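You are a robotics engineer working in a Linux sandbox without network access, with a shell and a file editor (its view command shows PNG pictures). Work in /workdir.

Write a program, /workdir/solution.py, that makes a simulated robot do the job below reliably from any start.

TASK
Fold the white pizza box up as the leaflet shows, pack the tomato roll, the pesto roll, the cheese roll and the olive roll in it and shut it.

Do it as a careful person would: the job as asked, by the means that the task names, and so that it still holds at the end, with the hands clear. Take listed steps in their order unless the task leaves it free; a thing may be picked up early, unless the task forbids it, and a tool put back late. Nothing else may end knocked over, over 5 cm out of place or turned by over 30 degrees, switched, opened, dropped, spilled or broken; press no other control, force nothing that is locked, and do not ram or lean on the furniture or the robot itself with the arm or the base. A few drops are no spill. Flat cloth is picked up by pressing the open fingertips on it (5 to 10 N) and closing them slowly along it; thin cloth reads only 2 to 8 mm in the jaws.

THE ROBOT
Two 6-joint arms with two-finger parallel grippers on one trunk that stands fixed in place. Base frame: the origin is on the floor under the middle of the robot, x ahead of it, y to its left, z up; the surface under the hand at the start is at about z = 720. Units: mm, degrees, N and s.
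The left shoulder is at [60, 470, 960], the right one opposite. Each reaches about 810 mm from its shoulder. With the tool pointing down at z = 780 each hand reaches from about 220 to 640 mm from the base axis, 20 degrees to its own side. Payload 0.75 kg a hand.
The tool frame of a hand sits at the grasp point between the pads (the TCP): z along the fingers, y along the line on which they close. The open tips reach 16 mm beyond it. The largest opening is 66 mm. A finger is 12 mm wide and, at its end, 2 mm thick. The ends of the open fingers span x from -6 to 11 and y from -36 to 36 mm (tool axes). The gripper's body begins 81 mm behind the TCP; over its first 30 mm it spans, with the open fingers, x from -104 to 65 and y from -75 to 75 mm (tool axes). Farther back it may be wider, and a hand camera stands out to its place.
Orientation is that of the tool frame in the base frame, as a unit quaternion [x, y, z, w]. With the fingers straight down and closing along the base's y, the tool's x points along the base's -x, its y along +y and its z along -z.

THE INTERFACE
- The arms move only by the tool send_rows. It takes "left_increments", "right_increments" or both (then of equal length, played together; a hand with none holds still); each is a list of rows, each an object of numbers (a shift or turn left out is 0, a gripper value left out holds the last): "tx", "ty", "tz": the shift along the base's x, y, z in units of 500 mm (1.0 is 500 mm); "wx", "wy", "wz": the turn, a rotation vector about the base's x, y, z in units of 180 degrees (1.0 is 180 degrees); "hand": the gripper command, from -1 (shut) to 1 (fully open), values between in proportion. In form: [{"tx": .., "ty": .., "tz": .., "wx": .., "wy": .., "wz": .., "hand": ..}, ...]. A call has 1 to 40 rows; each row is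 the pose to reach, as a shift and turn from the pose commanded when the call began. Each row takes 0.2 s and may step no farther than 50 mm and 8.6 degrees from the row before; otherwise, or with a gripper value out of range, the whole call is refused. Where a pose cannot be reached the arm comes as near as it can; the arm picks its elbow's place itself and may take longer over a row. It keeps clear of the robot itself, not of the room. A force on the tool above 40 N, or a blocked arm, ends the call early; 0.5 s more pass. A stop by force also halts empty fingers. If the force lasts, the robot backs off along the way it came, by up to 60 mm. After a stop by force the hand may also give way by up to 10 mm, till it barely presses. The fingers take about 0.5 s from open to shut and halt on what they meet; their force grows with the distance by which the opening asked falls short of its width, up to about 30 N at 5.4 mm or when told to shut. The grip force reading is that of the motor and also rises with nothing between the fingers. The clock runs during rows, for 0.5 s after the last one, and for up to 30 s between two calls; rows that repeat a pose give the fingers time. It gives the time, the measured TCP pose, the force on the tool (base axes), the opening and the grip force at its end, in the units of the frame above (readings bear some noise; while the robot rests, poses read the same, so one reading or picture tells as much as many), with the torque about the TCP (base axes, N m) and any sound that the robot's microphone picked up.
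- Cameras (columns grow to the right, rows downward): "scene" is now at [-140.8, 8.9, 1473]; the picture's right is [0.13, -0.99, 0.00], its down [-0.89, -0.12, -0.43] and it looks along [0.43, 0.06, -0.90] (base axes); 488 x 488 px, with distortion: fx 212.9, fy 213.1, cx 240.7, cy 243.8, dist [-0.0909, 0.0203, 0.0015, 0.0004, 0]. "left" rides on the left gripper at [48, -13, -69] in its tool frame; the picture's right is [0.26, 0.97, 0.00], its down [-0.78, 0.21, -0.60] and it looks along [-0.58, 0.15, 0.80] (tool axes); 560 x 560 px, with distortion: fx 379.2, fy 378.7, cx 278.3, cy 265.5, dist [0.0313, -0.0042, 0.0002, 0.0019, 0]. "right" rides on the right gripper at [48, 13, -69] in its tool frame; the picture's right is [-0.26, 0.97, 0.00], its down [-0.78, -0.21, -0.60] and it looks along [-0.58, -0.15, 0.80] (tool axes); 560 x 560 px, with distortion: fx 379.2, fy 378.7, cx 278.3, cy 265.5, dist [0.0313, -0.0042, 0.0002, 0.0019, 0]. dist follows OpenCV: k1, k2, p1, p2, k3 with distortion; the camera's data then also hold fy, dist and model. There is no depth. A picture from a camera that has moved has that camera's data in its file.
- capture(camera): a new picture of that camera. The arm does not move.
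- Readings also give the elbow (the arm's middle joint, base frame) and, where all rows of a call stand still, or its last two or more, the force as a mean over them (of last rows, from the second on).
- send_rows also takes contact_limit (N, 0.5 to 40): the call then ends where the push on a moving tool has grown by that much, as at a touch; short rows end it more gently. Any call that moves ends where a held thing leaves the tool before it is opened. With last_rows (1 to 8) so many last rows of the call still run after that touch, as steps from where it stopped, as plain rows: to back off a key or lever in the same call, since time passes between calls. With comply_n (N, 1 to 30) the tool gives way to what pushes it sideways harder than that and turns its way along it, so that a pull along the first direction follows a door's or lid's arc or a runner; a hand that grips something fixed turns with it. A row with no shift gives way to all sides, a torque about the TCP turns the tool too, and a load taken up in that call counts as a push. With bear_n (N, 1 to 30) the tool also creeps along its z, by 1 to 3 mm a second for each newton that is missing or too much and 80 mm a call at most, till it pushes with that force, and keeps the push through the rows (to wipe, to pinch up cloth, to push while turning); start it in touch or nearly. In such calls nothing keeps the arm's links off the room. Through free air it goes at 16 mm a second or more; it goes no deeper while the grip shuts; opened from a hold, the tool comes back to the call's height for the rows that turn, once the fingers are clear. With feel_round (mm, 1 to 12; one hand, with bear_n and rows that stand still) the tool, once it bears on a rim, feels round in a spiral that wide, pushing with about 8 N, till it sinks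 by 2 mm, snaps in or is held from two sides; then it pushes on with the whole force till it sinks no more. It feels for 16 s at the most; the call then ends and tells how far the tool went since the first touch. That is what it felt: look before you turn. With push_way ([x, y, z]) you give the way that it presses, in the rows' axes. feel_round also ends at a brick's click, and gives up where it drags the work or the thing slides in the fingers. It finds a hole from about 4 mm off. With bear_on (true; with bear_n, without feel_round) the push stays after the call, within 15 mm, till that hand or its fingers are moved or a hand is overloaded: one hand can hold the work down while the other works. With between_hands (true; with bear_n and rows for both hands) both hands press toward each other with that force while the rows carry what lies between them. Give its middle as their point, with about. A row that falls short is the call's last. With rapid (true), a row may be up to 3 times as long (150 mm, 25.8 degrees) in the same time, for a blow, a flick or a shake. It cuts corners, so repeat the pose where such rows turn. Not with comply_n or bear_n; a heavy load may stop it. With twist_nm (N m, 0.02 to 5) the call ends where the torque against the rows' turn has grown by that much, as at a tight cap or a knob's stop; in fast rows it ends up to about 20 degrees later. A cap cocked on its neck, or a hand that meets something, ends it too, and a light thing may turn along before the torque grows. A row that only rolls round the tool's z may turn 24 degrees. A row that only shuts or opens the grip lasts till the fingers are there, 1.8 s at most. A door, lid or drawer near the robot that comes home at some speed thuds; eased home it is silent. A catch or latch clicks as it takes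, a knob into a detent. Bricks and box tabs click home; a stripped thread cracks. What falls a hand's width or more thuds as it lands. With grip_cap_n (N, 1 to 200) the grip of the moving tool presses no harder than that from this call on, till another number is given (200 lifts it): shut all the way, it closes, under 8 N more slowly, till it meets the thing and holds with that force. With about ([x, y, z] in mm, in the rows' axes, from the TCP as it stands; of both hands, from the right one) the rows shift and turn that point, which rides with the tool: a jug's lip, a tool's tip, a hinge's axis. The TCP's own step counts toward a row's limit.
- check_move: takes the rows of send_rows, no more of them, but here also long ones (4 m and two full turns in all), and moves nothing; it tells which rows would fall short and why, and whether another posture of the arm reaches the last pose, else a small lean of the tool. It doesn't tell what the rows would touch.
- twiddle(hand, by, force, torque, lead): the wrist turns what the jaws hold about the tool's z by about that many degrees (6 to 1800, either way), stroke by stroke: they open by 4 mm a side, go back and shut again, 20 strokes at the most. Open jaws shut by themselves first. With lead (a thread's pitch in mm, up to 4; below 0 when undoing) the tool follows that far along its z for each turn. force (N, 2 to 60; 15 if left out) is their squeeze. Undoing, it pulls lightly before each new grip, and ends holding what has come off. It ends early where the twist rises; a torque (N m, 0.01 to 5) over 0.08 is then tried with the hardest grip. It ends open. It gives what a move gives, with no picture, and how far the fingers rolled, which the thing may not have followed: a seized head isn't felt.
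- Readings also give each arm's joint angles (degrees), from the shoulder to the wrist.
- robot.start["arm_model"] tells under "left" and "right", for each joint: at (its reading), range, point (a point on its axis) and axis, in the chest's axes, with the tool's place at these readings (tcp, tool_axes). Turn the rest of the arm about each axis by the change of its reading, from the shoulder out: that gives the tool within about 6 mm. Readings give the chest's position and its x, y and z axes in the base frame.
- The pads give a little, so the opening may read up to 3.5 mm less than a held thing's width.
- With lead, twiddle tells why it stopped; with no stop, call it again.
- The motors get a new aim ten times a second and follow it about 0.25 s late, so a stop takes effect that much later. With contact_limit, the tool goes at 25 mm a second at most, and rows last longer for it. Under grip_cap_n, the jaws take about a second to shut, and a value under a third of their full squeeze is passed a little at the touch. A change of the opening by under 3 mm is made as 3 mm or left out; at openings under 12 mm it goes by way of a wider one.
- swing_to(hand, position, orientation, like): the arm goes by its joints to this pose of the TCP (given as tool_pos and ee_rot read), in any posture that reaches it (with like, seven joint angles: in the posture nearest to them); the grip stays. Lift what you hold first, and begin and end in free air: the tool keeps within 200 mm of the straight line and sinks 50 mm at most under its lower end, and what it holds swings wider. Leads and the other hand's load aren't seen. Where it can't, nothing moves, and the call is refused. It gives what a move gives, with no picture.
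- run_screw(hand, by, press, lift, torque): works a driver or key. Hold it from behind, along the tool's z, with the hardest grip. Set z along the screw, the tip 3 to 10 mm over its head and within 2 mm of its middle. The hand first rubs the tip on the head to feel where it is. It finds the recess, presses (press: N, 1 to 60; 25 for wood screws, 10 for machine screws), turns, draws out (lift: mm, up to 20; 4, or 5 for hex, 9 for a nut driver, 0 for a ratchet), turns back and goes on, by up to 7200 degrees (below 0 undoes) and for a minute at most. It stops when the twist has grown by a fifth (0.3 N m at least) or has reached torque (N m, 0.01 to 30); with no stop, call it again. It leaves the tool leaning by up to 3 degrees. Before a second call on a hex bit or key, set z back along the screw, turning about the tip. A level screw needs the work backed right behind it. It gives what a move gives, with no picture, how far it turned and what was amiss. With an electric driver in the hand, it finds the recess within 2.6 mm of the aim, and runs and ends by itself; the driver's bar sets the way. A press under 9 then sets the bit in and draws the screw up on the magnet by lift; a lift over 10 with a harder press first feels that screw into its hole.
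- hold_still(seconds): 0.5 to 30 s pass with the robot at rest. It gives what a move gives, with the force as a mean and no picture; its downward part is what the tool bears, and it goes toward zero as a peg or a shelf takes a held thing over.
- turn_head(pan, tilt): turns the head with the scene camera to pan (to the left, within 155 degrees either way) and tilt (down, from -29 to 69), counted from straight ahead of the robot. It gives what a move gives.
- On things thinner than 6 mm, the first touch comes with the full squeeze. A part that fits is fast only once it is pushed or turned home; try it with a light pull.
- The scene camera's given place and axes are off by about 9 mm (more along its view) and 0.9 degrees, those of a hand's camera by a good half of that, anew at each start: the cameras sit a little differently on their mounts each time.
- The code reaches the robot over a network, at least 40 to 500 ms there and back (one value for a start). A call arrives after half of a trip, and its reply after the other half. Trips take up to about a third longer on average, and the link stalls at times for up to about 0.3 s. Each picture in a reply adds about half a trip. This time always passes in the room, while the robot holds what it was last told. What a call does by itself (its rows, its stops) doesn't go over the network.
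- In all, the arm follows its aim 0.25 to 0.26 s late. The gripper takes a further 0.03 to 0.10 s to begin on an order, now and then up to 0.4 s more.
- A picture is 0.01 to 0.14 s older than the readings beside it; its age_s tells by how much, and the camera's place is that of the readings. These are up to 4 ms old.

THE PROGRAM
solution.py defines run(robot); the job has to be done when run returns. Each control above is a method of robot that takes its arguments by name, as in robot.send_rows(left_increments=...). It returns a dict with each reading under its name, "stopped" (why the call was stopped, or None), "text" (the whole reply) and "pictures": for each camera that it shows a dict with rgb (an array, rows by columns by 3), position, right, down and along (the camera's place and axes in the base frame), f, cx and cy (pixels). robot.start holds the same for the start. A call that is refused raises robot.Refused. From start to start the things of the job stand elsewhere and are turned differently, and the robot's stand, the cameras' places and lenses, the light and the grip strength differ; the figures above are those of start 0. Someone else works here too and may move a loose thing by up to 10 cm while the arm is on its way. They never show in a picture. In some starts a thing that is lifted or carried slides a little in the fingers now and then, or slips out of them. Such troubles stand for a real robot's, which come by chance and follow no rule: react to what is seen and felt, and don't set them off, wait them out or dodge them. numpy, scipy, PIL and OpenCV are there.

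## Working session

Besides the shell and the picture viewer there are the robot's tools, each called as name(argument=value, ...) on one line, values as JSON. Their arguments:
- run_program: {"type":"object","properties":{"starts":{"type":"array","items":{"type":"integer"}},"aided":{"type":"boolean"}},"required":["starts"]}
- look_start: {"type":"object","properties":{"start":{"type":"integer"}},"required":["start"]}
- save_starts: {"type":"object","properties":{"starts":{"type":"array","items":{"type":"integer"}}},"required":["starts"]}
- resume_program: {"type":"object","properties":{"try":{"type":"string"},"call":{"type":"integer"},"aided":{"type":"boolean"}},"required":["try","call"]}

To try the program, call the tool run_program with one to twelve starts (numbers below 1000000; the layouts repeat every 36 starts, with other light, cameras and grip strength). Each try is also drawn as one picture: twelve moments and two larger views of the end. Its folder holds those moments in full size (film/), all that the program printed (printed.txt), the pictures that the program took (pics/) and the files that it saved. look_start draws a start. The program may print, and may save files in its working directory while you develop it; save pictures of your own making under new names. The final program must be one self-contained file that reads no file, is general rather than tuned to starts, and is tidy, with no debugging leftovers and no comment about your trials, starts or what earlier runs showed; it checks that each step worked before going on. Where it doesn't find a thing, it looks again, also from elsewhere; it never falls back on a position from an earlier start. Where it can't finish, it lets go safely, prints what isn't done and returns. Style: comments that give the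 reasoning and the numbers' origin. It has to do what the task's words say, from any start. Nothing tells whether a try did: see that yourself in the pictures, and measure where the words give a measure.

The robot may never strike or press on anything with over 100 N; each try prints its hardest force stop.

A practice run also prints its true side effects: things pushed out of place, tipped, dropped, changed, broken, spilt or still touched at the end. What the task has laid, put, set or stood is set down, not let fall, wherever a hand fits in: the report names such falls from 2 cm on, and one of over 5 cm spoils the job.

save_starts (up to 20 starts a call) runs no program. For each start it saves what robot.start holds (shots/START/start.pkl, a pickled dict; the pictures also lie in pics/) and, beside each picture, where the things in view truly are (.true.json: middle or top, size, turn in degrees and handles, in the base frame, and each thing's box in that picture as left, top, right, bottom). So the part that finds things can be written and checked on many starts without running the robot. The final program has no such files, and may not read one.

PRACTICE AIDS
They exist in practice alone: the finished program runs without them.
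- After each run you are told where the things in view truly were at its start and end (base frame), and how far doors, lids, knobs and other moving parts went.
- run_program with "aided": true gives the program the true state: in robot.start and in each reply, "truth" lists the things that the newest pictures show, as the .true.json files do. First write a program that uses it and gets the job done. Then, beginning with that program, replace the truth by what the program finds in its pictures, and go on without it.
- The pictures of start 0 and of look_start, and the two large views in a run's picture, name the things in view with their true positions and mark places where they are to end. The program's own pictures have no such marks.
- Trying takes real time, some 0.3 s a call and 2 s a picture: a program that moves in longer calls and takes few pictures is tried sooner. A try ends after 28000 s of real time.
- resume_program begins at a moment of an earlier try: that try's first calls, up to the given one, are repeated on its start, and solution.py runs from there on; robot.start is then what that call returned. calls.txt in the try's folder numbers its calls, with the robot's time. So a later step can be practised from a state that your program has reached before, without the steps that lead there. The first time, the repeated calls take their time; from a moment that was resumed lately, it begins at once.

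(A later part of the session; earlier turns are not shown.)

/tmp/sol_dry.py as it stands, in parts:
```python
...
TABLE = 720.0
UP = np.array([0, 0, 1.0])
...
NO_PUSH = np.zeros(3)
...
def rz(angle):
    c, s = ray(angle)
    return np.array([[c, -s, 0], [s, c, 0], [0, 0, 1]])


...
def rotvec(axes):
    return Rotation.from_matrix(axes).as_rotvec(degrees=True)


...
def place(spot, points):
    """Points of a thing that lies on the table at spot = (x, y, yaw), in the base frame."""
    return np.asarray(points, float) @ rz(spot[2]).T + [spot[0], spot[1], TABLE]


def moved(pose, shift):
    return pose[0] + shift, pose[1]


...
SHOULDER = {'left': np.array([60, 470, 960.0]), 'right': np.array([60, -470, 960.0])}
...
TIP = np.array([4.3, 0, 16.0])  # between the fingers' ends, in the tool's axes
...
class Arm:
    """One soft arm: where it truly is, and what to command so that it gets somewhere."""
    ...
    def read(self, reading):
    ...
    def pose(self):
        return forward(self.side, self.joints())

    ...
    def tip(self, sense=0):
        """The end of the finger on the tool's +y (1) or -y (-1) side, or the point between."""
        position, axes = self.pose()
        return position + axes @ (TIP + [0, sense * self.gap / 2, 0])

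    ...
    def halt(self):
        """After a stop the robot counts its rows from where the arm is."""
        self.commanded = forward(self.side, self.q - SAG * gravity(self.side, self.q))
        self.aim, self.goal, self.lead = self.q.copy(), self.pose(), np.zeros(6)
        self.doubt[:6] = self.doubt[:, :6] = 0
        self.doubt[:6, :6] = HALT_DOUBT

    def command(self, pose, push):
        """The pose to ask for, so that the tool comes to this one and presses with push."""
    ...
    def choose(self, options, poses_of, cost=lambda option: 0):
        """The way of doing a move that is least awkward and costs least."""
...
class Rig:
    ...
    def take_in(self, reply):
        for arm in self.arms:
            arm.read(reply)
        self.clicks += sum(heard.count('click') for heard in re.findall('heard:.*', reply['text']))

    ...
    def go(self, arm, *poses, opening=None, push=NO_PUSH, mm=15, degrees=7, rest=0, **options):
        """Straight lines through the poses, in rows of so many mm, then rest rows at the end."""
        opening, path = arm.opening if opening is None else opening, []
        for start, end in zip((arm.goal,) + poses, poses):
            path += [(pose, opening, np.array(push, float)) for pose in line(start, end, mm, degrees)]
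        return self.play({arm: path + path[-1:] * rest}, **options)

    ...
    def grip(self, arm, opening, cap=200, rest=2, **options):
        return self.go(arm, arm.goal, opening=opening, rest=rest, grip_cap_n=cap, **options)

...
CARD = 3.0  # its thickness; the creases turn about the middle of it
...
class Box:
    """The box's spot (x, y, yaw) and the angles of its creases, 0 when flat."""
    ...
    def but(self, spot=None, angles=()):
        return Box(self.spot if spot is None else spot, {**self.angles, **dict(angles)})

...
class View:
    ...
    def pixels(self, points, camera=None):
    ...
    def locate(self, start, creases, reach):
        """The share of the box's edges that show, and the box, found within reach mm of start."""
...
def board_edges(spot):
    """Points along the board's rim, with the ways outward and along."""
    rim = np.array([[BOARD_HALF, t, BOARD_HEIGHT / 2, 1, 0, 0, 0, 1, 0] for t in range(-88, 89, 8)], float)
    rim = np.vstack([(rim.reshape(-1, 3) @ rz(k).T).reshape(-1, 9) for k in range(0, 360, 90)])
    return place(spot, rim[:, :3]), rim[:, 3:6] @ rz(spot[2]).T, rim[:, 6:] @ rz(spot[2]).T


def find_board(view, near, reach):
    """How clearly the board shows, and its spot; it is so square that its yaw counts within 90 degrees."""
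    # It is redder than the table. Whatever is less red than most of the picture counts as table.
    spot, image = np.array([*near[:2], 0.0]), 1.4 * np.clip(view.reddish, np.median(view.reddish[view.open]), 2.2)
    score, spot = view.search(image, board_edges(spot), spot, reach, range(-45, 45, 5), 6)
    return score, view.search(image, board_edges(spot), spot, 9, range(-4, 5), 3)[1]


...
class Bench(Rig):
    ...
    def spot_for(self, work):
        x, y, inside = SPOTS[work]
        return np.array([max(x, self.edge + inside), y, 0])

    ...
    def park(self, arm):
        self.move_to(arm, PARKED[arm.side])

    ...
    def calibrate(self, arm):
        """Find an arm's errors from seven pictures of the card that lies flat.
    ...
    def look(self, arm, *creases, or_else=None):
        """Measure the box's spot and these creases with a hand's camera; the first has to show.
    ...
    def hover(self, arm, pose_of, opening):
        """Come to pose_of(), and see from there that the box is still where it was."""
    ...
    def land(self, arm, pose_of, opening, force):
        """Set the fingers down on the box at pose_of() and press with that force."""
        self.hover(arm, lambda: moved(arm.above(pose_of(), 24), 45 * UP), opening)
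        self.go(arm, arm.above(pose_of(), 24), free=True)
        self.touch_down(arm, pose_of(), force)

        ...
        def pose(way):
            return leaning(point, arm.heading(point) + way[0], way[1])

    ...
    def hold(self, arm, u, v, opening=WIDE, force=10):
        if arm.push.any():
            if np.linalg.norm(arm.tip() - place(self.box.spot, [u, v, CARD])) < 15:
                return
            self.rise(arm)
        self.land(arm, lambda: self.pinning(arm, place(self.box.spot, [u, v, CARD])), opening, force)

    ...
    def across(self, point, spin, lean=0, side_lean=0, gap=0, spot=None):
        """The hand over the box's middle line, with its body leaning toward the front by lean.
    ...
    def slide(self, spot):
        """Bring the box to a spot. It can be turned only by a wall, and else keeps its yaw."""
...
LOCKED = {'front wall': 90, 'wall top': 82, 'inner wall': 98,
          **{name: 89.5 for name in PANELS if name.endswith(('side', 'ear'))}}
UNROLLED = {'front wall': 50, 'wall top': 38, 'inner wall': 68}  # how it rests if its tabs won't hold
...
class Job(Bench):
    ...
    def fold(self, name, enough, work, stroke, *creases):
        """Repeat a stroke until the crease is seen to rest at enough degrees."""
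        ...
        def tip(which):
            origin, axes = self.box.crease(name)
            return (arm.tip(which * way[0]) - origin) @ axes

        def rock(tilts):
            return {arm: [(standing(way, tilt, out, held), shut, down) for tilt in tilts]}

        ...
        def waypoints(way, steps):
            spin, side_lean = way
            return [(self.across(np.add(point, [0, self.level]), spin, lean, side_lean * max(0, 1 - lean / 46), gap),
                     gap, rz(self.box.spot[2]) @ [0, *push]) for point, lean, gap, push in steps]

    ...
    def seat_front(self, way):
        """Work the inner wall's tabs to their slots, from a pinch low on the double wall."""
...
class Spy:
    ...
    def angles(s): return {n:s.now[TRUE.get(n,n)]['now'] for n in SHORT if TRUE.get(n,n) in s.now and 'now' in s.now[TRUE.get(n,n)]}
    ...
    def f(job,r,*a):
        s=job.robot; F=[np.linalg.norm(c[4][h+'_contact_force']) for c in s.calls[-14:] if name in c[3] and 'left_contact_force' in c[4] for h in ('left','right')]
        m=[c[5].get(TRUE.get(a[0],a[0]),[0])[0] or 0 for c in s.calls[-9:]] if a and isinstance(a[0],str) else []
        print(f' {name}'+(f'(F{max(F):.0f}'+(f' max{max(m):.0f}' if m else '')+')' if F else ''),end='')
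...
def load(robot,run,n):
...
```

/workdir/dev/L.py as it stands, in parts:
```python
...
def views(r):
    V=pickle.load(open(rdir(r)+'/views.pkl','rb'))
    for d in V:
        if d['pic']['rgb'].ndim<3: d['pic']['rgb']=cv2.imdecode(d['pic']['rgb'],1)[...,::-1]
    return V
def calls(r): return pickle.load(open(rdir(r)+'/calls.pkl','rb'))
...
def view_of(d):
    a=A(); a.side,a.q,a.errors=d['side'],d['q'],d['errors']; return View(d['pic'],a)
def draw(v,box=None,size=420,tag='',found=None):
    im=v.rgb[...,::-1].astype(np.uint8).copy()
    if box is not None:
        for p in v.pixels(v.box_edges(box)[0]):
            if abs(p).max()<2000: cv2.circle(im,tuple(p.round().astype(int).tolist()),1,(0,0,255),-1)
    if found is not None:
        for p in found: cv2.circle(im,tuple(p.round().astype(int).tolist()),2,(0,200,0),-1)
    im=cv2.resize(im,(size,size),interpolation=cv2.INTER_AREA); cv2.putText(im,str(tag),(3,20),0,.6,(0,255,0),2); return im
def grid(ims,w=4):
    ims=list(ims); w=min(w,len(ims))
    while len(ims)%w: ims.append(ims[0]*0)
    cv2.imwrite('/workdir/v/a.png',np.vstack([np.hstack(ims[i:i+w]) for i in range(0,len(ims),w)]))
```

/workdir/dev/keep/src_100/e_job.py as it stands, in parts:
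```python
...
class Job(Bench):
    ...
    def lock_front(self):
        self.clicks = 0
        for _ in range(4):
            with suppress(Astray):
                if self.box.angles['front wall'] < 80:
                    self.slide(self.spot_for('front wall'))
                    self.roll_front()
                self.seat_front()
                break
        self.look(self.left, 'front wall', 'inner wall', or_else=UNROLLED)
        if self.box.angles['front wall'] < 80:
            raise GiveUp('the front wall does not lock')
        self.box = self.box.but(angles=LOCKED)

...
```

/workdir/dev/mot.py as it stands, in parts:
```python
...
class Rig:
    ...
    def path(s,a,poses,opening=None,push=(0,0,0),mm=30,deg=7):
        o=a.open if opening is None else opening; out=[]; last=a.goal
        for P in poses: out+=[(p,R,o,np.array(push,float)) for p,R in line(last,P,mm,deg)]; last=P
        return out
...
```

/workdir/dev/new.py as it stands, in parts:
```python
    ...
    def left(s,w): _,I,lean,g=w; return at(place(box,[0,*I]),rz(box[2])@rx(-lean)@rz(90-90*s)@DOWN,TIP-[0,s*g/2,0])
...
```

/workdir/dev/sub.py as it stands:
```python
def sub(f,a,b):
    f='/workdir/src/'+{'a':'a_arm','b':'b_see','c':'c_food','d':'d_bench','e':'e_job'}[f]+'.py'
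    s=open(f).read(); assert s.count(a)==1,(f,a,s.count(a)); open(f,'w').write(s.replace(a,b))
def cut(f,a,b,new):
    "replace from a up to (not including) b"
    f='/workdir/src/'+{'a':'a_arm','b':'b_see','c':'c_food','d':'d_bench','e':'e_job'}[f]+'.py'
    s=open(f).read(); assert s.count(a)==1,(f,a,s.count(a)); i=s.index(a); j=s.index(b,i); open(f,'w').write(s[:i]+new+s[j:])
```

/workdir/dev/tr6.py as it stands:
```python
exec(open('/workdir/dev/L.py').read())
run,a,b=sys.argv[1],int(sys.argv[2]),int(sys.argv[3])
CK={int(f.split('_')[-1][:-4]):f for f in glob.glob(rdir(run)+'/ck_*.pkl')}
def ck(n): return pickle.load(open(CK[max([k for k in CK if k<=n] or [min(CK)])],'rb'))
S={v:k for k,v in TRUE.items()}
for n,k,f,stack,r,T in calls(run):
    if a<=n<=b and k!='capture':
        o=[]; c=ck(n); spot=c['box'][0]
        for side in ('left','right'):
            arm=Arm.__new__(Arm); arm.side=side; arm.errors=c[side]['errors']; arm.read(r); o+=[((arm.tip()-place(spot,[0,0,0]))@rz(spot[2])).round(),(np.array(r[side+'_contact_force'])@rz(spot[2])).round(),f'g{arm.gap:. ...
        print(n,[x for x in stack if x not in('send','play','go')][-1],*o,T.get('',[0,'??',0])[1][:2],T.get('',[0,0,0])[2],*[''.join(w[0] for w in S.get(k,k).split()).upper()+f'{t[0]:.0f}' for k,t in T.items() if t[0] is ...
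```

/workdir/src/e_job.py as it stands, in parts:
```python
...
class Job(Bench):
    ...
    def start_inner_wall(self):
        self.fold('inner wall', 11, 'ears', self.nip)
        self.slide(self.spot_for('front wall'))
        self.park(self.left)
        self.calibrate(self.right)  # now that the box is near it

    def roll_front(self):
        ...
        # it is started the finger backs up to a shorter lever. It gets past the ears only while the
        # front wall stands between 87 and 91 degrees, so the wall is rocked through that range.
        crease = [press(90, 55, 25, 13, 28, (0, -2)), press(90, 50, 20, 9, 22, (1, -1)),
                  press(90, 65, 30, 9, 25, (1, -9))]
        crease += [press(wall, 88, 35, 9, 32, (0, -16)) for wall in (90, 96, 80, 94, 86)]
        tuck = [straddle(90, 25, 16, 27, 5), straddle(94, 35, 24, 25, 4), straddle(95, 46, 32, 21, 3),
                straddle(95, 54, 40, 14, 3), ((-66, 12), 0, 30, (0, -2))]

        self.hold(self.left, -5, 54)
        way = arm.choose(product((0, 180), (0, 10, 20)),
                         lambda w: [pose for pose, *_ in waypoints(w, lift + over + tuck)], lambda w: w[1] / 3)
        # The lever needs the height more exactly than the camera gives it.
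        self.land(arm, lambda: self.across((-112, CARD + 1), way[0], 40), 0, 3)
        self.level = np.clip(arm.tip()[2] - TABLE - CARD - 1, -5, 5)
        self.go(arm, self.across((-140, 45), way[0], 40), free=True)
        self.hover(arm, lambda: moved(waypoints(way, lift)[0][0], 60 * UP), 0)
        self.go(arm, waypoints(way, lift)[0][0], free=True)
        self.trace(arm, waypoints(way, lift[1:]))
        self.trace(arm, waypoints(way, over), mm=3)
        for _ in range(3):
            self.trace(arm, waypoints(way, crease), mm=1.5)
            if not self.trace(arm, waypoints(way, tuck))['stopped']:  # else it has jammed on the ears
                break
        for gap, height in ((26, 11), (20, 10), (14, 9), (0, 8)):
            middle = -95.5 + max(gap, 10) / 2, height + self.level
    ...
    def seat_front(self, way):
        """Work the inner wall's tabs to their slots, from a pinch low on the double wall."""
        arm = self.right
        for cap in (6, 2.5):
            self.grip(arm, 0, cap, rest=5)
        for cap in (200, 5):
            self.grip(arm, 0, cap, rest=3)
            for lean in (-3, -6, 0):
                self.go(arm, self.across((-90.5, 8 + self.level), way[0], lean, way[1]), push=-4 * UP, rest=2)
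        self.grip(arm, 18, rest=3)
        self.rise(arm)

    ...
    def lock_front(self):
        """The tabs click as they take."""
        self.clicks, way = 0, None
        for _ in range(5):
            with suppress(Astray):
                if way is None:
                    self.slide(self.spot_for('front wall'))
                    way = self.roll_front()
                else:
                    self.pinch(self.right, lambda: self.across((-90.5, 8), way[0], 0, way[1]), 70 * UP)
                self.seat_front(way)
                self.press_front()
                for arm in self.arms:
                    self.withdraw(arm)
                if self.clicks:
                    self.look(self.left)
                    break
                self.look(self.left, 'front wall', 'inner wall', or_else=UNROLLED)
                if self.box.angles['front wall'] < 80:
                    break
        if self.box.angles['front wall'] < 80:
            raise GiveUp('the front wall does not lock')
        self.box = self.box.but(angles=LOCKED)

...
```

```bash
cd /workdir && cat > dev/touch.py <<'E'
exec(open('/workdir/dev/L.py').read())
def low(side,err,r):
    arm=Arm.__new__(Arm); arm.side=side; arm.errors=err; arm.read(r); p,ax=arm.pose()
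    P=p+np.array([TIP+[x,y*(arm.gap/2+1),0] for x in(-6,6) for y in(-1,1)])@ax.T
    return np.sort(P[:,2])[:2].mean()-720
for d in sorted(glob.glob('/workdir/runs/*_start*')):
    r=os.path.basename(d)
    if int(r[:3])<int(sys.argv[1]) or not os.path.exists(d+'/calls.pkl'): continue
    CK={int(f.split('_')[-1][:-4]):f for f in glob.glob(d+'/ck_*.pkl')}
    if not CK or min(CK)>100: continue
    C=pickle.load(open(d+'/calls.pkl','rb'))
    ck=lambda n: pickle.load(open(CK[max([k for k in CK if k<=n] or [min(CK)])],'rb'))
    td=[c for c in C if 'touch_down' in c[3]][1::3]
    pr=[c for c in td if 'roll_front' in c[3] or c[3][0]=='roll_front']
    pr=[c for c in td if c[4]['right_opening']<3 and abs(c[4]['right_tool_pos'][1]+40)<30]
    if not pr: continue
    n=pr[0][0]; e1,e2=ck(0)['right']['errors'],ck(n)['right']['errors']
    L=[low('left',ck(n)['left']['errors'],c[4]) for c in td if c[4]['left_tool_pos'][2]<765 and c[0]<n]
    print(r,'R probe cal1 %.1f cal2 %.1f'%(low('right',e1,pr[0][4])-3,low('right',e2,pr[0][4])-3),'mount',e1[6:9],e2[6:9],'L %.1f sd %.1f'%(np.median(L)-3,np.std(L)))
E
python3 dev/touch.py 103
```

```text
103_start72 R probe cal1 6.8 cal2 6.8 mount [-6.   2.4  1.5] [-6.   2.4  1.5] L nan sd nan
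103_start77 R probe cal1 -0.9 cal2 2.4 mount [ 1.8 -4.  -6.9] [ 0.6 -5.6 -1.9] L -1.5 sd 0.5
103_start78 R probe cal1 -0.4 cal2 1.8 mount [ 2.3  0.7 -1.5] [-0.8 -3.5  2.5] L -0.3 sd 0.3
103_start80 R probe cal1 2.1 cal2 1.3 mount [-0.9  3.5  0. ] [-1.3  5.4  3.7] L -0.1 sd 0.2
103_start82 R probe cal1 -2.8 cal2 1.5 mount [-1.5  3.4 -2.2] [-2.   6.2  7. ] L 0.6 sd 0.3
103_start86 R probe cal1 -2.7 cal2 -0.8 mount [-2.3 -1.  -0.5] [-1.9 -4.5  3.6] L 0.4 sd 0.1
104_start78 R probe cal1 -0.3 cal2 2.9 mount [ 3.8  1.9 -2.2] [2.5 3.  4.1] L 0.1 sd 0.2
104_start80 R probe cal1 1.1 cal2 1.4 mount [-2.2  2.8 -0.3] [-2.4  0.4  3.5] L 0.7 sd 0.1
104_start83 R probe cal1 -1.4 cal2 1.6 mount [ 3.2  0.5 -5. ] [ 2.   1.9 -0.1] L -1.2 sd 0.3
104_start85 R probe cal1 -1.0 cal2 4.2 mount [-4.9  0.3  7.3] [-6.6  2.8 14.2] L 0.7 sd 0.3
104_start87 R probe cal1 -1.1 cal2 2.0 mount [-5.1 -3.6  1.8] [-5.6 -6.3  7. ] L -0.7 sd 0.2
104_start88 R probe cal1 -0.3 cal2 -1.1 mount [-5.   3.1 -5. ] [-6.3  4.1 -3.7] L -1.7 sd 0.4
104_start92 R probe cal1 10.0 cal2 10.0 mount [ 0.5  5.4 -8.6] [ 0.5  5.4 -8.6] L nan sd nan
104_start93 R probe cal1 7.3 cal2 7.3 mount [-6.  -2.   4.4] [-6.  -2.   4.4] L nan sd nan
106_start100 R probe cal1 -1.5 cal2 -0.4 mount [-2.3 -2.3 -2.8] [-4.1 -1.3  1.2] L -0.7 sd 0.6
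106_start102 R probe cal1 -0.1 cal2 3.7 mount [ -0.1   2.4 -13.9] [-0.1  0.4 -7.2] L 0.6 sd 0.1
106_start103 R probe cal1 -0.7 cal2 3.8 mount [ 5.3  2.2 -9.8] [ 4.6 -1.9 -3. ] L 0.4 sd 0.2
106_start104 R probe cal1 -1.3 cal2 1.4 mount [ 1.4 -6.  -5.6] [ 0.  -4.8 -0.8] L -1.3 sd 0.6
106_start105 R probe cal1 -1.2 cal2 9.7 mount [ 2.4 -5.  -2.8] [ 3.1 -6.4  7.7] L -0.7 sd 0.7
106_start107 R probe cal1 -1.9 cal2 0.6 mount [-9.7 -3.4  7.8] [-9.2 -5.4 12.1] L 0.3 sd 0.3
106_start89 R probe cal1 0.5 cal2 2.5 mount [-5.  -1.3  5.1] [-6.3 -3.7 10.8] L -0.5 sd 0.4
106_start90 R probe cal1 6.9 cal2 6.9 mount [ 0.3 -4.  -7.7] [ 0.3 -4.  -7.7] L nan sd nan
106_start94 R probe cal1 -0.1 cal2 -0.8 mount [-4.4 -1.9  0.9] [-5.3 -0.8  3.3] L -0.3 sd 0.3
106_start95 R probe cal1 -0.3 cal2 2.8 mount [-9.8  1.1  2.4] [-12.3  -0.2   9.7] L 0.3 sd 0.1
106_start97 R probe cal1 -1.0 cal2 1.1 mount [-0.7 -2.9 -1.9] [-1.3 -2.6  3. ] L 0.1 sd 0.2
106_start99 R probe cal1 -0.7 cal2 2.7 mount [  0.1   1.5 -11.1] [-0.6 -0.8 -5.2] L 1.6 sd 0.3
numpy/_core/fromnumeric.py:3860: RuntimeWarning: Mean of empty slice.
  return _methods._mean(a, axis=axis, dtype=dtype,
numpy/_core/_methods.py:144: RuntimeWarning: invalid value encountered in scalar divide
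  ret = ret.dtype.type(ret / rcount)
numpy/_core/_methods.py:222: RuntimeWarning: Degrees of freedom <= 0 for slice
  ret = _var(a, axis=axis, dtype=dtype, out=out, ddof=ddof,
numpy/_core/_methods.py:180: RuntimeWarning: invalid value encountered in divide
  arrmean = um.true_divide(arrmean, div, out=arrmean,
numpy/_core/_methods.py:214: RuntimeWarning: invalid value encountered in scalar divide
  ret = ret.dtype.type(ret / rcount)
```

```bash
cd /workdir && cat > dev/seat.py <<'E'
exec(open('/workdir/dev/L.py').read())
for d in sorted(glob.glob('/workdir/runs/*_start*')):
    r=os.path.basename(d)
    if int(r[:3])<int(sys.argv[1]) or not os.path.exists(d+'/calls.pkl'): continue
    C=pickle.load(open(d+'/calls.pkl','rb'))
    S=[c for c in C if 'seat_front' in c[3] and 'right_opening' in c[4]]
    if not S: continue
    TR=[c for c in C if 'roll_front' in c[3] and 'trace' in c[3]]
    a=lambda c:'/'.join('%.0f'%(c[5].get(k,[-99])[0]) for k in('front wall','wall top','inner wall'))
    print(r[:3]+':'+r[9:],*[a(c) for c in TR[:2]+TR[-1:]],'|',*['%.0f'%c[4]['right_opening']+'!'*('click' in c[4]['text']) for c in S[:-2]],a(S[-3]))
E
python3 dev/seat.py 103
```

```text
103:72 88/6/25 93/54/30 90/98/53 | 20 20 18 18 19 9 9 9 10! 9 90/80/100
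103:77 90/6/24 92/54/35 90/98/57 | 13 13 9 9 9 9 9 9! 10 9 90/80/100
103:78 89/6/28 92/46/41 89/97/59 | 9 9 8 8 9 8 9 9 10! 9 90/80/100
103:80 86/6/25 91/56/38 89/97/53 | 9 9 8 8 9 8 9 9! 10 9 90/80/100
103:82 88/6/27 88/92/35 89/97/59 | 9 9 8 8 9! 8 9 9 10 9 90/80/101
103:86 88/5/19 93/61/22 89/97/56 | 16 16 8 9 9 8 9 10! 10 9 90/80/100
104:78 90/6/26 91/55/39 89/96/59 | 8 8 8 9 9 8 9 10 10 9! 90/80/100
104:80 89/5/20 92/58/28 90/98/52 | 20 20 18 17 18 8 9 9! 10 9 90/81/100
104:83 90/5/20 91/66/29 89/97/56 | 15 15 8 9 9 8 9 10! 10 9 90/81/100
104:85 90/8/28 91/54/44 90/97/54 | 9 9 8 8! 9 8 9 10 10 9 90/80/100
104:87 90/6/24 91/59/36 90/97/54 | 10 10 8 8 9 8 9 10! 10 9 90/80/100
104:88 90/5/21 91/63/31 90/97/58 | 8 8 8 9 9 8 8 8! 10 9 90/80/101
104:92 90/6/26 91/55/39 89/97/58 | 8 8 8 8 9 8 8 8! 10 9 90/80/101
104:93 89/6/25 88/90/35 90/98/52 | 17 17 10 9 9 8 9 9! 10 9 90/81/100
106:100 88/6/26 91/56/38 90/98/57 | 9 9 8 8 9! 8 9 9 10 9 90/80/101
106:102 88/6/26 91/56/38 90/97/57 | 9 9 8 8 9 8 9 9 10 9 90/78/102
106:103 88/5/18 92/59/28 90/98/53 | 18 19 8 8 9 8 9! 9 10 9 90/80/100
106:104 89/6/26 92/47/42 90/98/52 | 20 21 19 19 19 9 9 10! 10 9 90/80/100
106:105 85/4/21 104/6/18 106/1/18 | 0 0 0 0 0 0 0 0 0 0 17 120/1/18
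106:107 87/5/24 92/56/32 90/98/54 | 19 19 16 10 9 8 9 10! 10 9 90/80/100
106:89 89/6/25 92/53/37 90/97/54 | 9 9 9 9 9 9 9 9 10! 9 90/80/101
106:90 90/6/28 91/52/41 90/96/55 | 12 12 8 8 9 8 9 10! 10 9 90/80/101
106:94 90/6/27 91/52/41 90/97/55 | 10 11 8 8 9 8 9 10! 10 9 90/80/100
106:95 89/5/21 91/62/32 90/98/51 | 22 23 21 20 21 13 14 15 15 15 89/72/102
106:97 90/5/21 91/62/32 90/98/56 | 9 9 8 8 9! 8 9 9 10 9 90/80/100
106:99 89/6/27 92/50/39 89/97/58 | 9 9 8 8 9 8 9 9 10! 9 90/80/100
```

```bash
cd /workdir && cat > dev/cal12.py <<'E'
exec(open('/workdir/dev/L.py').read())
for d in sorted(glob.glob('/workdir/runs/*_start*')):
    r=os.path.basename(d)
    if int(r[:3])<int(sys.argv[1]) or not os.path.exists(d+'/calls.pkl'): continue
    CK={int(f.split('_')[-1][:-4]):f for f in glob.glob(d+'/ck_*.pkl')}
    if not CK or min(CK)>100: continue
    C=pickle.load(open(d+'/calls.pkl','rb')); V=views(r[:3]+':'+r[9:])
    ck=lambda n: pickle.load(open(CK[max([k for k in CK if k<=n] or [min(CK)])],'rb'))
    E=ck(0)['right']['errors'],ck(9999)['right']['errors']; W=ck(0)['left']['errors'][0],ck(9999)['left']['errors'][0]
    def spot_with(spot,k):
        sw=W[1]-W[k]; sh=SHOULDER['left']*[1,1,0]; return sh+rz(sw)@(spot-sh)+sw*UP
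    P=[c for c in C if c[1]=='capture' and c[0] in CK and 'look' in c[3]]
    out=[[],[]]
    for c in P:
        s=ck(c[0])
        if not s['wall_grip']: continue
        rp=[x for x in C if x[0]<c[0] and x[1]=='send_rows'][-1][4]
        for k in (0,1):
            arm=Arm.__new__(Arm); arm.side='right'; arm.errors=E[k]; arm.read(rp); sp=spot_with(s['box'][0],k)
            out[k].append(((arm.tip()-place(sp,[0,0,0]))@rz(sp[2]))[1]+90.5)
    if not out[0]: continue
    dv=[v for v in V if 'packed_rolls' in v['why'] and 'look' in v['why']]
    o2=[]
    if dv:
        for k in (0,1):
            v=dict(dv[0],errors=E[k]); b=view_of(v).locate(Box(v['spot'],v['angles']),(),20)[1]
            nxt=[c for c in P if c[0]>dv[-1]['n']][0]; T0=v['truth']['']; T1=nxt[5].get('')
            if T1 is None: continue
            o2.append((b.spot-[*T0['centre'][:2],T0['yaw']])-(spot_with(ck(nxt[0])['box'][0],k)-[*T1[1][:2],T1[2]]))
    print(r,'pinch v err cal1 %.1f cal2 %.1f'%tuple(np.median(out,1)),'look R-L',*o2)
E
python3 dev/cal12.py 103
```

```text
103_start72 pinch v err cal1 -6.4 cal2 -5.2 look R-L [-5.2 -5.7 -0.5] [-4.  -7.6 -0.3]
103_start77 pinch v err cal1 -3.0 cal2 -3.0 look R-L [-3.3 -2.6  0.2] [-0.7 -3.1  0.1]
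103_start82 pinch v err cal1 3.4 cal2 3.6 look R-L [3.3 5.2 0.3] [ 0.7  4.8 -0.2]
103_start86 pinch v err cal1 -10.7 cal2 -10.8 look R-L [-6.9 -8.  -0.4] [ -4.3 -10.3  -0.1]
104_start78 pinch v err cal1 -2.9 cal2 -1.7 look R-L [-0.8 -2.   0.4] [-1.5 -0.3  0.2]
104_start80 pinch v err cal1 3.3 cal2 1.4 look R-L [-1.   3.3 -0.7] [-1.2  1.4 -0.3]
104_start83 pinch v err cal1 -3.7 cal2 -1.4 look R-L [-0.3 -6.7  0.4] [-0.8 -4.9  0.2]
104_start85 pinch v err cal1 -1.4 cal2 -1.3 look R-L [0.4 0.4 0.1] [-0.9  0.4 -0.1]
104_start87 pinch v err cal1 -0.7 cal2 -1.0 look R-L [-0.1  1.8 -1.3] [-0.1  0.3 -1.1]
104_start88 pinch v err cal1 -3.4 cal2 -3.3 look R-L [-0.3 -6.   0.4] [-0.5 -5.1  0.2]
104_start92 pinch v err cal1 -1.2 cal2 -1.7 look R-L [-2.1 -0.4 -1.2] [-1.7 -2.3 -1.1]
104_start93 pinch v err cal1 -2.6 cal2 -2.0 look R-L [2.1 1.  0.4] [ 1.2 -0.7  0.6]
106_start100 pinch v err cal1 -2.4 cal2 -2.4 look R-L [-0.  -3.1  0.3] [-0.5 -1.3 -0.2]
106_start102 pinch v err cal1 1.3 cal2 1.2 look R-L [-1.1  0.5 -0.5] [ 0.4 -0.3 -0.2]
106_start103 pinch v err cal1 2.3 cal2 1.4 look R-L [-2.3  5.7 -1. ] [-1.2  3.6 -0.5]
106_start104 pinch v err cal1 -1.9 cal2 -0.9 look R-L [-1.2 -5.7  0.3] [-1.7 -4.4 -0. ]
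106_start107 pinch v err cal1 2.7 cal2 1.4 look R-L [-1.4  1.  -0.6] [-3.3 -0.8 -0.2]
106_start89 pinch v err cal1 2.3 cal2 0.4 look R-L [ 0.2  1.1 -0.3] [-1.1  0.4 -0.1]
106_start90 pinch v err cal1 -2.4 cal2 -3.3 look R-L [ 0.2 -3.7  0.5] [-1.1 -3.  -0.2]
106_start94 pinch v err cal1 -3.7 cal2 -3.9 look R-L [ 1.9 -3.3  1. ] [ 0.8 -3.6  0.3]
106_start97 pinch v err cal1 -1.6 cal2 -0.6 look R-L [-1.  -0.6 -0.1] [-0.7  0.4 -0.1]
106_start99 pinch v err cal1 -0.6 cal2 -0.9 look R-L [-1.3  0.1 -0.5] [-1.4 -1.1 -0.4]
```

```bash
cd /workdir && cat > /tmp/e.py <<'E'
exec(open('/workdir/dev/sub.py').read())
sub('e',"""        self.fold('inner wall', 11, 'ears', self.nip)
        self.slide(self.spot_for('front wall'))
        self.park(self.left)
        self.calibrate(self.right)  # now that the box is near it
""","""        self.fold('inner wall', 11, 'ears', self.nip)
""")
sub('e',"""        self.hold(self.left, -5, 54)
        way = arm.choose(""","""        sprung = self.box.angles['front wall'] > 30
        if sprung:  # the front finger rights the wall again, while the rear one passes over it
            lift, over = [((v, 68), 40, 50, (0, 0)) for v in (-105, -60)], over[-1:]

        self.hold(self.left, -5, 54)
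        self.look(arm)
        way = arm.choose(""")
sub('e',"""        # The lever needs the height more exactly than the camera gives it.
        self.land(arm, lambda: self.across((-112, CARD + 1), way[0], 40), 0, 3)
        self.level = np.clip(arm.tip()[2] - TABLE - CARD - 1, -5, 5)
        self.go(arm, self.across((-140, 45), way[0], 40), free=True)
        self.hover(arm, lambda: moved(waypoints(way, lift)[0][0], 60 * UP), 0)
""","""        if not sprung:  # the lever needs the height more exactly than the camera gives it
            self.land(arm, lambda: self.across((-112, CARD + 1), way[0], 36), 0, 3)
            self.level = np.clip(arm.tip()[2] - TABLE - CARD - 1, -10, 10)
            self.go(arm, self.across((-140, 45), way[0], 36), free=True)
        self.hover(arm, lambda: moved(waypoints(way, lift)[0][0], 60 * UP), lift[0][2])
""")
sub('e',"""        for cap in (200, 5):
            self.grip(arm, 0, cap, rest=3)
            for lean in (-3, -6, 0):
                self.go(arm, self.across((-90.5, 8 + self.level), way[0], lean, way[1]), push=-4 * UP, rest=2)
        self.grip(arm, 18, rest=3)""","""        for _ in range(5):
            rock(200)
            if arm.gap < 10:  # that is, three layers of card
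                break
        rock(5)
        self.grip(arm, 18, rest=3)""")
sub('e',"""        arm = self.right
        for cap in (6, 2.5):""","""        def rock(cap):
            self.grip(arm, 0, cap, rest=3)
            for lean in (-3, -6, 0):
                self.go(arm, self.across((-90.5, 8 + self.level), way[0], lean, way[1]), push=-4 * UP, rest=2)

        arm = self.right
        for cap in (6, 2.5):""")
sub('e',"""        self.clicks, way = 0, None
        for _ in range(5):
            with suppress(Astray):
                if way is None:""","""        self.clicks = 0
        for _ in range(5):
            with suppress(Astray):
                if self.box.angles['front wall'] < 80:""")
sub('e',"""or_else=UNROLLED)
                if self.box.angles['front wall'] < 80:
                    break
""","""or_else=UNROLLED)
""")
E
python3 /tmp/e.py; ls runs/106_start95/ck_* | sed 's/.*ck_//;s/.pkl//' | sort -n | tail -5| tr '\n' ' '
cat > dev/xs.py <<'E'

_load=load
def load(robot,run,n):
    job=_load(robot,run,287); job.robot.n=n; job.take_in(robot.start); job.level=3
    job.box=job.box.but(angles=LOCKED); job.left.halt(); job.right.halt(); a=job.right
    way=min(product((0,180),(0,10,20)),key=lambda w:np.linalg.norm(rotvec(job.across((0,0),w[0],0,w[1])[1]@a.pose()[1].T)))
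    a.goal=job.across((-90.5,11),way[0],0,way[1]); a.opening=0; a.commanded=a.command(a.goal,NO_PUSH)
    job.seat_front(way)
    print([(c[4]['right_opening'],c[5].get('wall top',[0])[0]) for c in job.robot.calls]); return job
E
X=xs dev/mk start_inner_wall 106_start95 312
```

```text
262 272 287 328 341 
```

resume_program(try="106_start95", call=312, aided=true)

```text
start 95: the program ran to its end; ended at 697 s after 20 calls; force stops 2, the hardest at 40 N; side effects: roll board was pushed out of place; picture: runs/107_start95/film.png
truly, at the start (base frame, mm): white pizza box middle [414.0, 229.0, 721.0], turned 32.0 degrees; tomato roll middle [415.0, -228.0, 742.0], turned -124.0 degrees; white pizza box inside top [413.0, 231.0, 723.0], turned 32.0 degrees; pesto roll middle [466.0, -154.0, 742.0], turned -44.0 degrees; cheese roll middle [336.0, -174.0, 742.0], turned 36.0 degrees; olive roll middle [386.0, -100.0, 742.0], turned 116.0 degrees; white pizza box left side middle [309.0, 163.0, 721.0], turned to 0.0 degrees (shut 90.0, open 0.0); white pizza box left front ear middle [372.0, 62.0, 721.0], turned to -0.0 degrees (shut 90.0, open 0.0); serving board middle [401.0, -164.0, 726.0], turned -124.0 degrees; white pizza box front wall middle [478.0, 128.0, 721.0], turned to -0.0 degrees (shut 90.0, open 0.0); white pizza box left back ear middle [246.0, 265.0, 721.0], turned to 0.0 degrees (shut 90.0, open 0.0); white pizza box wall top middle [493.0, 103.0, 721.0], turned to -0.0 degrees (shut 90.0, open 0.0); white pizza box inner wall middle [508.0, 79.0, 721.0], turned to -0.0 degrees (shut 90.0, open 0.0); white pizza box back wall middle [351.0, 331.0, 721.0], turned to -0.0 degrees (shut 90.0, open 0.0); white pizza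 box right side middle [520.0, 295.0, 721.0], turned to 0.0 degrees (shut 90.0, open 0.0); white pizza box right front ear middle [583.0, 193.0, 721.0], turned to -0.0 degrees (shut 90.0, open 0.0)
truly, at the end (base frame, mm): white pizza box middle [386.0, 82.0, 722.0], turned 0.0 degrees; tomato roll middle [410.0, -366.0, 742.0], turned -124.0 degrees; white pizza box inside top [386.0, 83.0, 723.0], turned 0.0 degrees; pesto roll middle [460.0, -291.0, 742.0], turned -44.0 degrees; cheese roll middle [331.0, -313.0, 742.0], turned 36.0 degrees; olive roll middle [381.0, -238.0, 742.0], turned 116.0 degrees; white pizza box lid flap middle [388.0, 426.0, 722.0], turned to 0.0 degrees (shut 90.0, open 0.0); white pizza box left lid wing middle [273.0, 320.0, 722.0], turned to 0.3 degrees (shut 90.0, open 0.0); white pizza box lid middle [387.0, 316.0, 722.0], turned to -0.0 degrees (shut 90.0, open 0.0); serving board middle [395.0, -302.0, 726.0], turned -124.0 degrees; white pizza box right lid wing middle [502.0, 319.0, 722.0], turned to 0.1 degrees (shut 90.0, open 0.0); white pizza box left back ear middle [315.0, 174.0, 748.0], turned to 87.4 degrees (shut 90.0, open 0.0); white pizza box back wall middle [387.0, 202.0, 722.0], turned to 0.0 degrees (shut 90.0, open 0.0); white pizza box right back ear middle [457.0, 174.0, 747.0], turned to 87.1 degrees (shut 90.0, open 0.0)
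truly, parts that move: white pizza box left side turns from 90 (shut) to 0 (open) degrees: 0 at the start, 0 to 141.1 on the way, 88.8 at the end; white pizza box left front ear turns from 90 (shut) to 0 (open) degrees: -0 at the start, -9.3 to 154.9 on the way, 89.6 at the end; white pizza box front wall turns from 90 (shut) to 0 (open) degrees: -0 at the start, -1.5 to 91 on the way, 89.5 at the end; white pizza box left back ear turns from 90 (shut) to 0 (open) degrees: 0 at the start, -9.6 to 157.5 on the way, 87.4 at the end; white pizza box wall top turns from 90 (shut) to 0 (open) degrees: -0 at the start, -0.5 to 97.8 on the way, 80 at the end; white pizza box inner wall turns from 90 (shut) to 0 (open) degrees: -0 at the start, -0 to 109.1 on the way, 99.1 at the end; white pizza box back wall turns from 90 (shut) to 0 (open) degrees: -0 at the start, -0.8 to 1.6 on the way, 0 at the end; white pizza box right side turns from 90 (shut) to 0 (open) degrees: 0 at the start, 0 to 149.1 on the way, 89.4 at the end
  ! 328 ['seat_front', 'rise']  ['heard: click, click']
 seat_front(F34)[(22.0, 92.6), (22.6, 92.5), (21.1, 90.3), (19.2, 84.9), (19.2, 82.1), (13.0, 71.8), (12.4, 70.8), (9.3, 69.4), (8.7, 73.5), (8.4, 73.7), (9.0, 73.7), (9.6, 76.4), (9.6, 77.8), (9.6, 79.3), (18.0, 79.4), (17.4, 80.0)]
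END [386.0, 82.0] y0 FBE87 NBE87
```

```bash
cd /workdir && dev/mk lock_front 106_start95 341
```

```text
(no output)
```

resume_program(try="106_start95", call=341, aided=true)

```text
start 95: the program ran to its end; ended at 820 s after 49 calls; force stops 0; side effects: roll board was pushed out of place; picture: runs/108_start95/film.png
truly, at the start (base frame, mm): white pizza box middle [414.0, 229.0, 721.0], turned 32.0 degrees; tomato roll middle [415.0, -228.0, 742.0], turned -124.0 degrees; white pizza box inside top [413.0, 231.0, 723.0], turned 32.0 degrees; pesto roll middle [466.0, -154.0, 742.0], turned -44.0 degrees; cheese roll middle [336.0, -174.0, 742.0], turned 36.0 degrees; olive roll middle [386.0, -100.0, 742.0], turned 116.0 degrees; white pizza box left side middle [309.0, 163.0, 721.0], turned to 0.0 degrees (shut 90.0, open 0.0); white pizza box left front ear middle [372.0, 62.0, 721.0], turned to -0.0 degrees (shut 90.0, open 0.0); serving board middle [401.0, -164.0, 726.0], turned -124.0 degrees; white pizza box front wall middle [478.0, 128.0, 721.0], turned to -0.0 degrees (shut 90.0, open 0.0); white pizza box left back ear middle [246.0, 265.0, 721.0], turned to 0.0 degrees (shut 90.0, open 0.0); white pizza box wall top middle [493.0, 103.0, 721.0], turned to -0.0 degrees (shut 90.0, open 0.0); white pizza box inner wall middle [508.0, 79.0, 721.0], turned to -0.0 degrees (shut 90.0, open 0.0); white pizza box back wall middle [351.0, 331.0, 721.0], turned to -0.0 degrees (shut 90.0, open 0.0); white pizza box right side middle [520.0, 295.0, 721.0], turned to 0.0 degrees (shut 90.0, open 0.0); white pizza box right front ear middle [583.0, 193.0, 721.0], turned to -0.0 degrees (shut 90.0, open 0.0)
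truly, at the end (base frame, mm): white pizza box middle [386.0, 75.0, 722.0], turned -2.0 degrees; tomato roll middle [410.0, -366.0, 742.0], turned -124.0 degrees; white pizza box inside top [386.0, 77.0, 723.0], turned -2.0 degrees; pesto roll middle [460.0, -291.0, 742.0], turned -44.0 degrees; cheese roll middle [331.0, -313.0, 742.0], turned 36.0 degrees; olive roll middle [381.0, -238.0, 742.0], turned 116.0 degrees; white pizza box lid flap middle [396.0, 419.0, 722.0], turned to 0.0 degrees (shut 90.0, open 0.0); white pizza box left lid wing middle [278.0, 316.0, 722.0], turned to 0.2 degrees (shut 90.0, open 0.0); white pizza box lid middle [392.0, 309.0, 721.0], turned to 0.0 degrees (shut 90.0, open 0.0); serving board middle [395.0, -302.0, 726.0], turned -124.0 degrees; white pizza box right lid wing middle [507.0, 310.0, 722.0], turned to 0.1 degrees (shut 90.0, open 0.0); white pizza box left back ear middle [318.0, 169.0, 747.0], turned to 87.3 degrees (shut 90.0, open 0.0); white pizza box back wall middle [389.0, 195.0, 721.0], turned to -0.0 degrees (shut 90.0, open 0.0); white pizza box right back ear middle [459.0, 165.0, 747.0], turned to 87.0 degrees (shut 90.0, open 0.0)
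truly, parts that move: white pizza box left side turns from 90 (shut) to 0 (open) degrees: 0 at the start, 0 to 90.6 on the way, 89.2 at the end; white pizza box left front ear turns from 90 (shut) to 0 (open) degrees: -0 at the start, -0 to 89.9 on the way, 89.6 at the end; white pizza box front wall turns from 90 (shut) to 0 (open) degrees: -0 at the start, -0 to 90.4 on the way, 89.4 at the end; white pizza box left back ear turns from 90 (shut) to 0 (open) degrees: 0 at the start, 0 to 87.4 on the way, 87.3 at the end; white pizza box wall top turns from 90 (shut) to 0 (open) degrees: -0 at the start, -0 to 92.7 on the way, 88.9 at the end; white pizza box inner wall turns from 90 (shut) to 0 (open) degrees: -0 at the start, -0 to 109.2 on the way, 90.3 at the end; white pizza box back wall turns from 90 (shut) to 0 (open) degrees: -0 at the start, -0 to -0 on the way, -0 at the end; white pizza box right side turns from 90 (shut) to 0 (open) degrees: 0 at the start, 0 to 90.8 on the way, 89.3 at the end
 349lookr [1 5 1];  ! 357 ['roll_front', 'trace'] stopped in row 6 (right hand): the held thing left the tool; []
 roll_front(F32)  ! 371 ['seat_front', 'rock']  ['heard: click, click']
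 seat_front(F31) 388lookl [1 3 1];
== lock_front ck388 t814 [386.0, 75.0] y-2 FW89 WT89 IW90 FS89 FBE87 NS89 NFE90 NBE87
END [386.0, 75.0] y-2 FBE87 NBE87
```

```bash
cd /workdir && python3 dev/tr6.py 108:95 341 385 'front wall' 'wall top' 'inner wall' 'left side' 'right side' | sed 's/\[[^]]*\] \[[^]]*\] g[0-9]* //' | cut -c1-150 | grep -v "travel\|touch_down\|land"; dev/mk lock_front 106_start105 305
```

```text
352 roll_front [  -2. -124.   55.] [3. 0. 4.] g50 [386.0, 75.0] -2.0 WT56 IW59 FW49 NS84 FS89 
353 trace [  2. -82.  54.] [-10. -16.   8.] g50 [386.0, 75.0] -2.0 WT49 IW54 FW82 NS84 FS89 
354 trace [ -2. -90.  40.] [ 7. 10. 11.] g37 [386.0, 75.0] -2.0 WT51 IW70 FW73 NS90 FS90 
355 trace [ -4. -94.  42.] [-8. -7. 19.] g35 [386.0, 76.0] -1.0 WT48 IW74 FW74 NS90 FS91 
356 trace [ -3. -92.  40.] [13. 23. 10.] g36 [386.0, 76.0] -1.0 WT48 IW74 FW75 NS91 FS91 
357 trace [ -3. -83.  33.] [ 6.  9. -0.] g32 [386.0, 76.0] -1.0 WT62 IW73 FW85 NS89 FS89 
358 trace [ -4. -83.   8.] [-12. -22.   5.] g32 [387.0, 77.0] -1.0 IW82 FW88 WT77 NS89 FS89 
359 roll_front [ -5. -83.   9.] [11. 23. -9.] g27 [387.0, 76.0] -1.0 IW84 FW88 WT76 NS89 FS89 
360 roll_front [ -5. -85.   9.] [14. 27. -8.] g20 [387.0, 76.0] -1.0 IW90 FW89 WT77 NS88 FS89 
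361 roll_front [ -5. -87.   9.] [10. 22. -3.] g16 [387.0, 76.0] -1.0 IW97 FW89 WT74 NS88 FS89 
362 roll_front [ -4. -90.   9.] [ 4. 11.  1.] g8 [387.0, 76.0] -1.0 FW90 IW109 WT71 NS88 FS89 
363 grip [ -4. -91.   9.] [ 3. 10. -0.] g9 [387.0, 76.0] -1.0 FW90 IW109 WT71 NS88 FS89 
364 grip [ -4. -91.   9.] [ 6. 14. -2.] g9 [387.0, 76.0] -1.0 FW90 IW108 WT72 NS88 FS89 
365 grip [ -4. -91.   9.] [ 6. 15. -3.] g8 [387.0, 76.0] -1.0 FW90 IW108 WT72 NS88 FS89 
366 rock [ -4. -91.  10.] [-12. -21.  10.] g9 [387.0, 76.0] -1.0 FW90 IW105 WT75 NS89 FS89 
367 rock [ -4. -92.   9.] [-14. -25.  12.] g9 [387.0, 76.0] -1.0 FW90 IW102 WT78 NS89 FS89 
368 rock [ -5. -91.   9.] [13. 27.  0.] g8 [387.0, 76.0] -1.0 FW90 IW102 WT78 NS89 FS89 
369 grip [ -5. -91.   9.] [ 8. 16. -2.] g9 [387.0, 75.0] -1.0 FW90 IW102 WT78 NS89 FS89 
370 rock [ -5. -92.   9.] [-13. -22.  10.] g9 [387.0, 75.0] -1.0 FW90 IW100 WT80 NS89 FS89 
371 rock [ -4. -92.   8.] [-11. -22.  11.] g10 [387.0, 75.0] -1.0 FW90 IW100 WT80 NS89 FS89 CLICKCLICK
372 rock [ -5. -92.   6.] [ 7. 16. -1.] g9 [387.0, 75.0] -1.0 FW90 IW100 WT80 NS89 FS89 
373 grip [ -5. -93.   6.] [ 7. 13. -8.] g18 [387.0, 75.0] -1.0 FW90 IW99 WT80 NS89 FS89 
374 rise [ -8. -94.  72.] [-3. -3. -8.] g18 [386.0, 75.0] -2.0 WT80 IW99 FW90 NS89 FS89 
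381 press_front [  2. -90.  58.] [ 9. 16. 16.] g60 [386.0, 75.0] -2.0 WT84 IW96 FW90 NS89 FS89 
382 press_front [  3. -89.  57.] [12. 19. 23.] g60 [386.0, 75.0] -2.0 WT89 IW90 FW90 NS89 FS89 
383 rise [  3. -89. 109.] [-2. -4. -9.] g60 [386.0, 75.0] -2.0 WT89 IW90 FW89 NS89 FS89 
384 rise [  3. -89. 110.] [ 0. -1. -8.] g60 [386.0, 75.0] -2.0 WT89 IW90 FW89 NS89 FS89 
```

resume_program(try="106_start105", call=305, aided=true)

```text
start 105: the program ran to its end; ended at 731 s after 59 calls; force stops 2, the hardest at 49 N; side effects: roll board was pushed out of place; picture: runs/109_start105/film.png
truly, at the start (base frame, mm): white pizza box middle [450.0, 226.0, 721.0], turned -24.0 degrees; tomato roll middle [502.0, -227.0, 742.0], turned -124.0 degrees; white pizza box inside top [451.0, 227.0, 723.0], turned -24.0 degrees; pesto roll middle [552.0, -152.0, 742.0], turned -44.0 degrees; cheese roll middle [422.0, -174.0, 742.0], turned 36.0 degrees; olive roll middle [472.0, -99.0, 742.0], turned 116.0 degrees; white pizza box front wall middle [402.0, 116.0, 721.0], turned to -0.0 degrees (shut 90.0, open 0.0); white pizza box wall top middle [390.0, 90.0, 721.0], turned to -0.0 degrees (shut 90.0, open 0.0); white pizza box inner wall middle [379.0, 64.0, 721.0], turned to -0.0 degrees (shut 90.0, open 0.0); serving board middle [487.0, -163.0, 726.0], turned -124.0 degrees; white pizza box left front ear middle [288.0, 166.0, 721.0], turned to -0.0 degrees (shut 90.0, open 0.0); white pizza box left side middle [336.0, 276.0, 721.0], turned to 0.0 degrees (shut 90.0, open 0.0); white pizza box right front ear middle [516.0, 66.0, 721.0], turned to -0.0 degrees (shut 90.0, open 0.0); white pizza box right side middle [564.0, 176.0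, 721.0], turned to 0.0 degrees (shut 90.0, open 0.0); white pizza box back wall middle [499.0, 335.0, 721.0], turned to -0.0 degrees (shut 90.0, open 0.0); white pizza box left back ear middle [384.0, 385.0, 721.0], turned to 0.0 degrees (shut 90.0, open 0.0)
truly, at the end (base frame, mm): white pizza box middle [392.0, 74.0, 721.0], turned -1.0 degrees; tomato roll middle [417.0, -370.0, 742.0], turned -123.0 degrees; white pizza box inside top [392.0, 76.0, 723.0], turned -1.0 degrees; pesto roll middle [467.0, -295.0, 742.0], turned -43.0 degrees; cheese roll middle [337.0, -317.0, 742.0], turned 37.0 degrees; olive roll middle [387.0, -242.0, 742.0], turned 117.0 degrees; white pizza box lid flap middle [399.0, 419.0, 722.0], turned to 0.0 degrees (shut 90.0, open 0.0); white pizza box left lid wing middle [282.0, 314.0, 722.0], turned to 0.0 degrees (shut 90.0, open 0.0); white pizza box lid middle [397.0, 309.0, 721.0], turned to -0.0 degrees (shut 90.0, open 0.0); serving board middle [402.0, -306.0, 726.0], turned -123.0 degrees; white pizza box right lid wing middle [511.0, 310.0, 722.0], turned to 0.1 degrees (shut 90.0, open 0.0); white pizza box left back ear middle [323.0, 168.0, 747.0], turned to 87.9 degrees (shut 90.0, open 0.0); white pizza box back wall middle [394.0, 194.0, 721.0], turned to 0.0 degrees (shut 90.0, open 0.0); white pizza box right back ear middle [464.0, 165.0, 747.0], turned to 87.8 degrees (shut 90.0, open 0.0)
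truly, parts that move: white pizza box front wall turns from 90 (shut) to 0 (open) degrees: -0 at the start, -3 to 91.4 on the way, 89.4 at the end; white pizza box wall top turns from 90 (shut) to 0 (open) degrees: -0 at the start, -0.1 to 97.3 on the way, 88.6 at the end; white pizza box inner wall turns from 90 (shut) to 0 (open) degrees: -0 at the start, -0 to 108.3 on the way, 90.6 at the end; white pizza box left front ear turns from 90 (shut) to 0 (open) degrees: -0 at the start, -11.3 to 154 on the way, 89.6 at the end; white pizza box left side turns from 90 (shut) to 0 (open) degrees: 0 at the start, 0 to 141.4 on the way, 89.2 at the end; white pizza box right front ear turns from 90 (shut) to 0 (open) degrees: -0 at the start, -48.4 to 154.8 on the way, 89.6 at the end; white pizza box right side turns from 90 (shut) to 0 (open) degrees: 0 at the start, 0 to 153.7 on the way, 90 at the end; white pizza box back wall turns from 90 (shut) to 0 (open) degrees: -0 at the start, -0.9 to 0.7 on the way, 0 at the end

== start_inner_wall ck305 t0 [392.0, 74.0] y-1 WT1 IW16 FS85 FFE88 FBE88 NS84 NFE88 NBE88
 313lookr [2 6 0]; 324lookr [1 6 0];  ! 332 ['lock_front', 'roll_front'] stopped in row 2 (right hand): the held thing left the tool; []
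 roll_front(F32)  ! 344 ['seat_front', 'rock']  ['heard: click, click']
 seat_front(F32) 362lookl [-1  4  1];
== lock_front ck362 t725 [392.0, 74.0] y-1 FW89 WT89 IW91 FS90 FFE90 FBE88 NS89 NFE90 NBE88
END [392.0, 74.0] y-1 FBE88 NBE88
```

```bash
cd /workdir && python3 dev/seat.py 108; cat > /tmp/q.py <<'E'
exec(open('/workdir/dev/L.py').read())
ims=[]
for d in views('106:107'):
    if d['n'] in (611,625,639):
        v=view_of(d); sc,sp=find_board(v,d['board'],140); print(d['n'],sc,sp,d['board'])
        ims.append(draw(v,None,380,d['n'],v.pixels(board_edges(sp)[0])))
for d in views('109:105'):
    if d['n']==322: ims.append(draw(view_of(d),Box(d['spot'],d['angles']),380,322))
grid(ims)
for r,n in (('106:102',405),('106:103',392),('106:107',423)):
    for c in calls(r):
        if c[0]==n: print([l[:330] for l in c[4]['text'].split('\n') if 'approached' in l], c[4]['left_tool_pos'],c[4]['left_joint angles'])
E
python3 /tmp/q.py
```

```text
108:95 82/49/54 73/51/70 88/77/82 | 9 9 8 9 9 8 9 9 10! 9 90/80/100
109:105 90/6/24 91/57/36 90/97/54 | 8 8 8 8 9 8 8 8! 10 9 90/80/101
611 0.7155851793715782 [ 375.5 -269.3   -3. ] [ 374.5 -258.3   -3. ]
625 0.7687450135863618 [ 350.7 -181.6   -3. ] [ 340.7 -233.6   -3. ]
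639 0.6860433822000198 [ 333.7 -290.1   -3. ] [ 341.7 -237.1   -3. ]
['left hand out of reach, approached as far as the arm can: row 10 (row 10: the arm would meet the other arm; short by 8.0 mm and 3.0 degrees)'] [278.4, 2.1, 956.0] [66.7, 36.7, 0.0, 55.2, -4.3, 91.1, 98.5]
['left hand out of reach, approached as far as the arm can: row 7 (row 7: the arm would meet the other arm; short by 21.0 mm and 7.0 degrees)'] [264.5, -9.0, 954.6] [69.0, 36.1, 0.0, 56.5, -5.6, 88.6, 93.3]
['left hand out of reach, approached as far as the arm can: row 7 (row 7: the arm would meet the other arm; short by 14.0 mm and 4.0 degrees)'] [272.4, -8.3, 946.7] [67.8, 36.9, 0.0, 56.6, -4.6, 87.7, 90.4]
```

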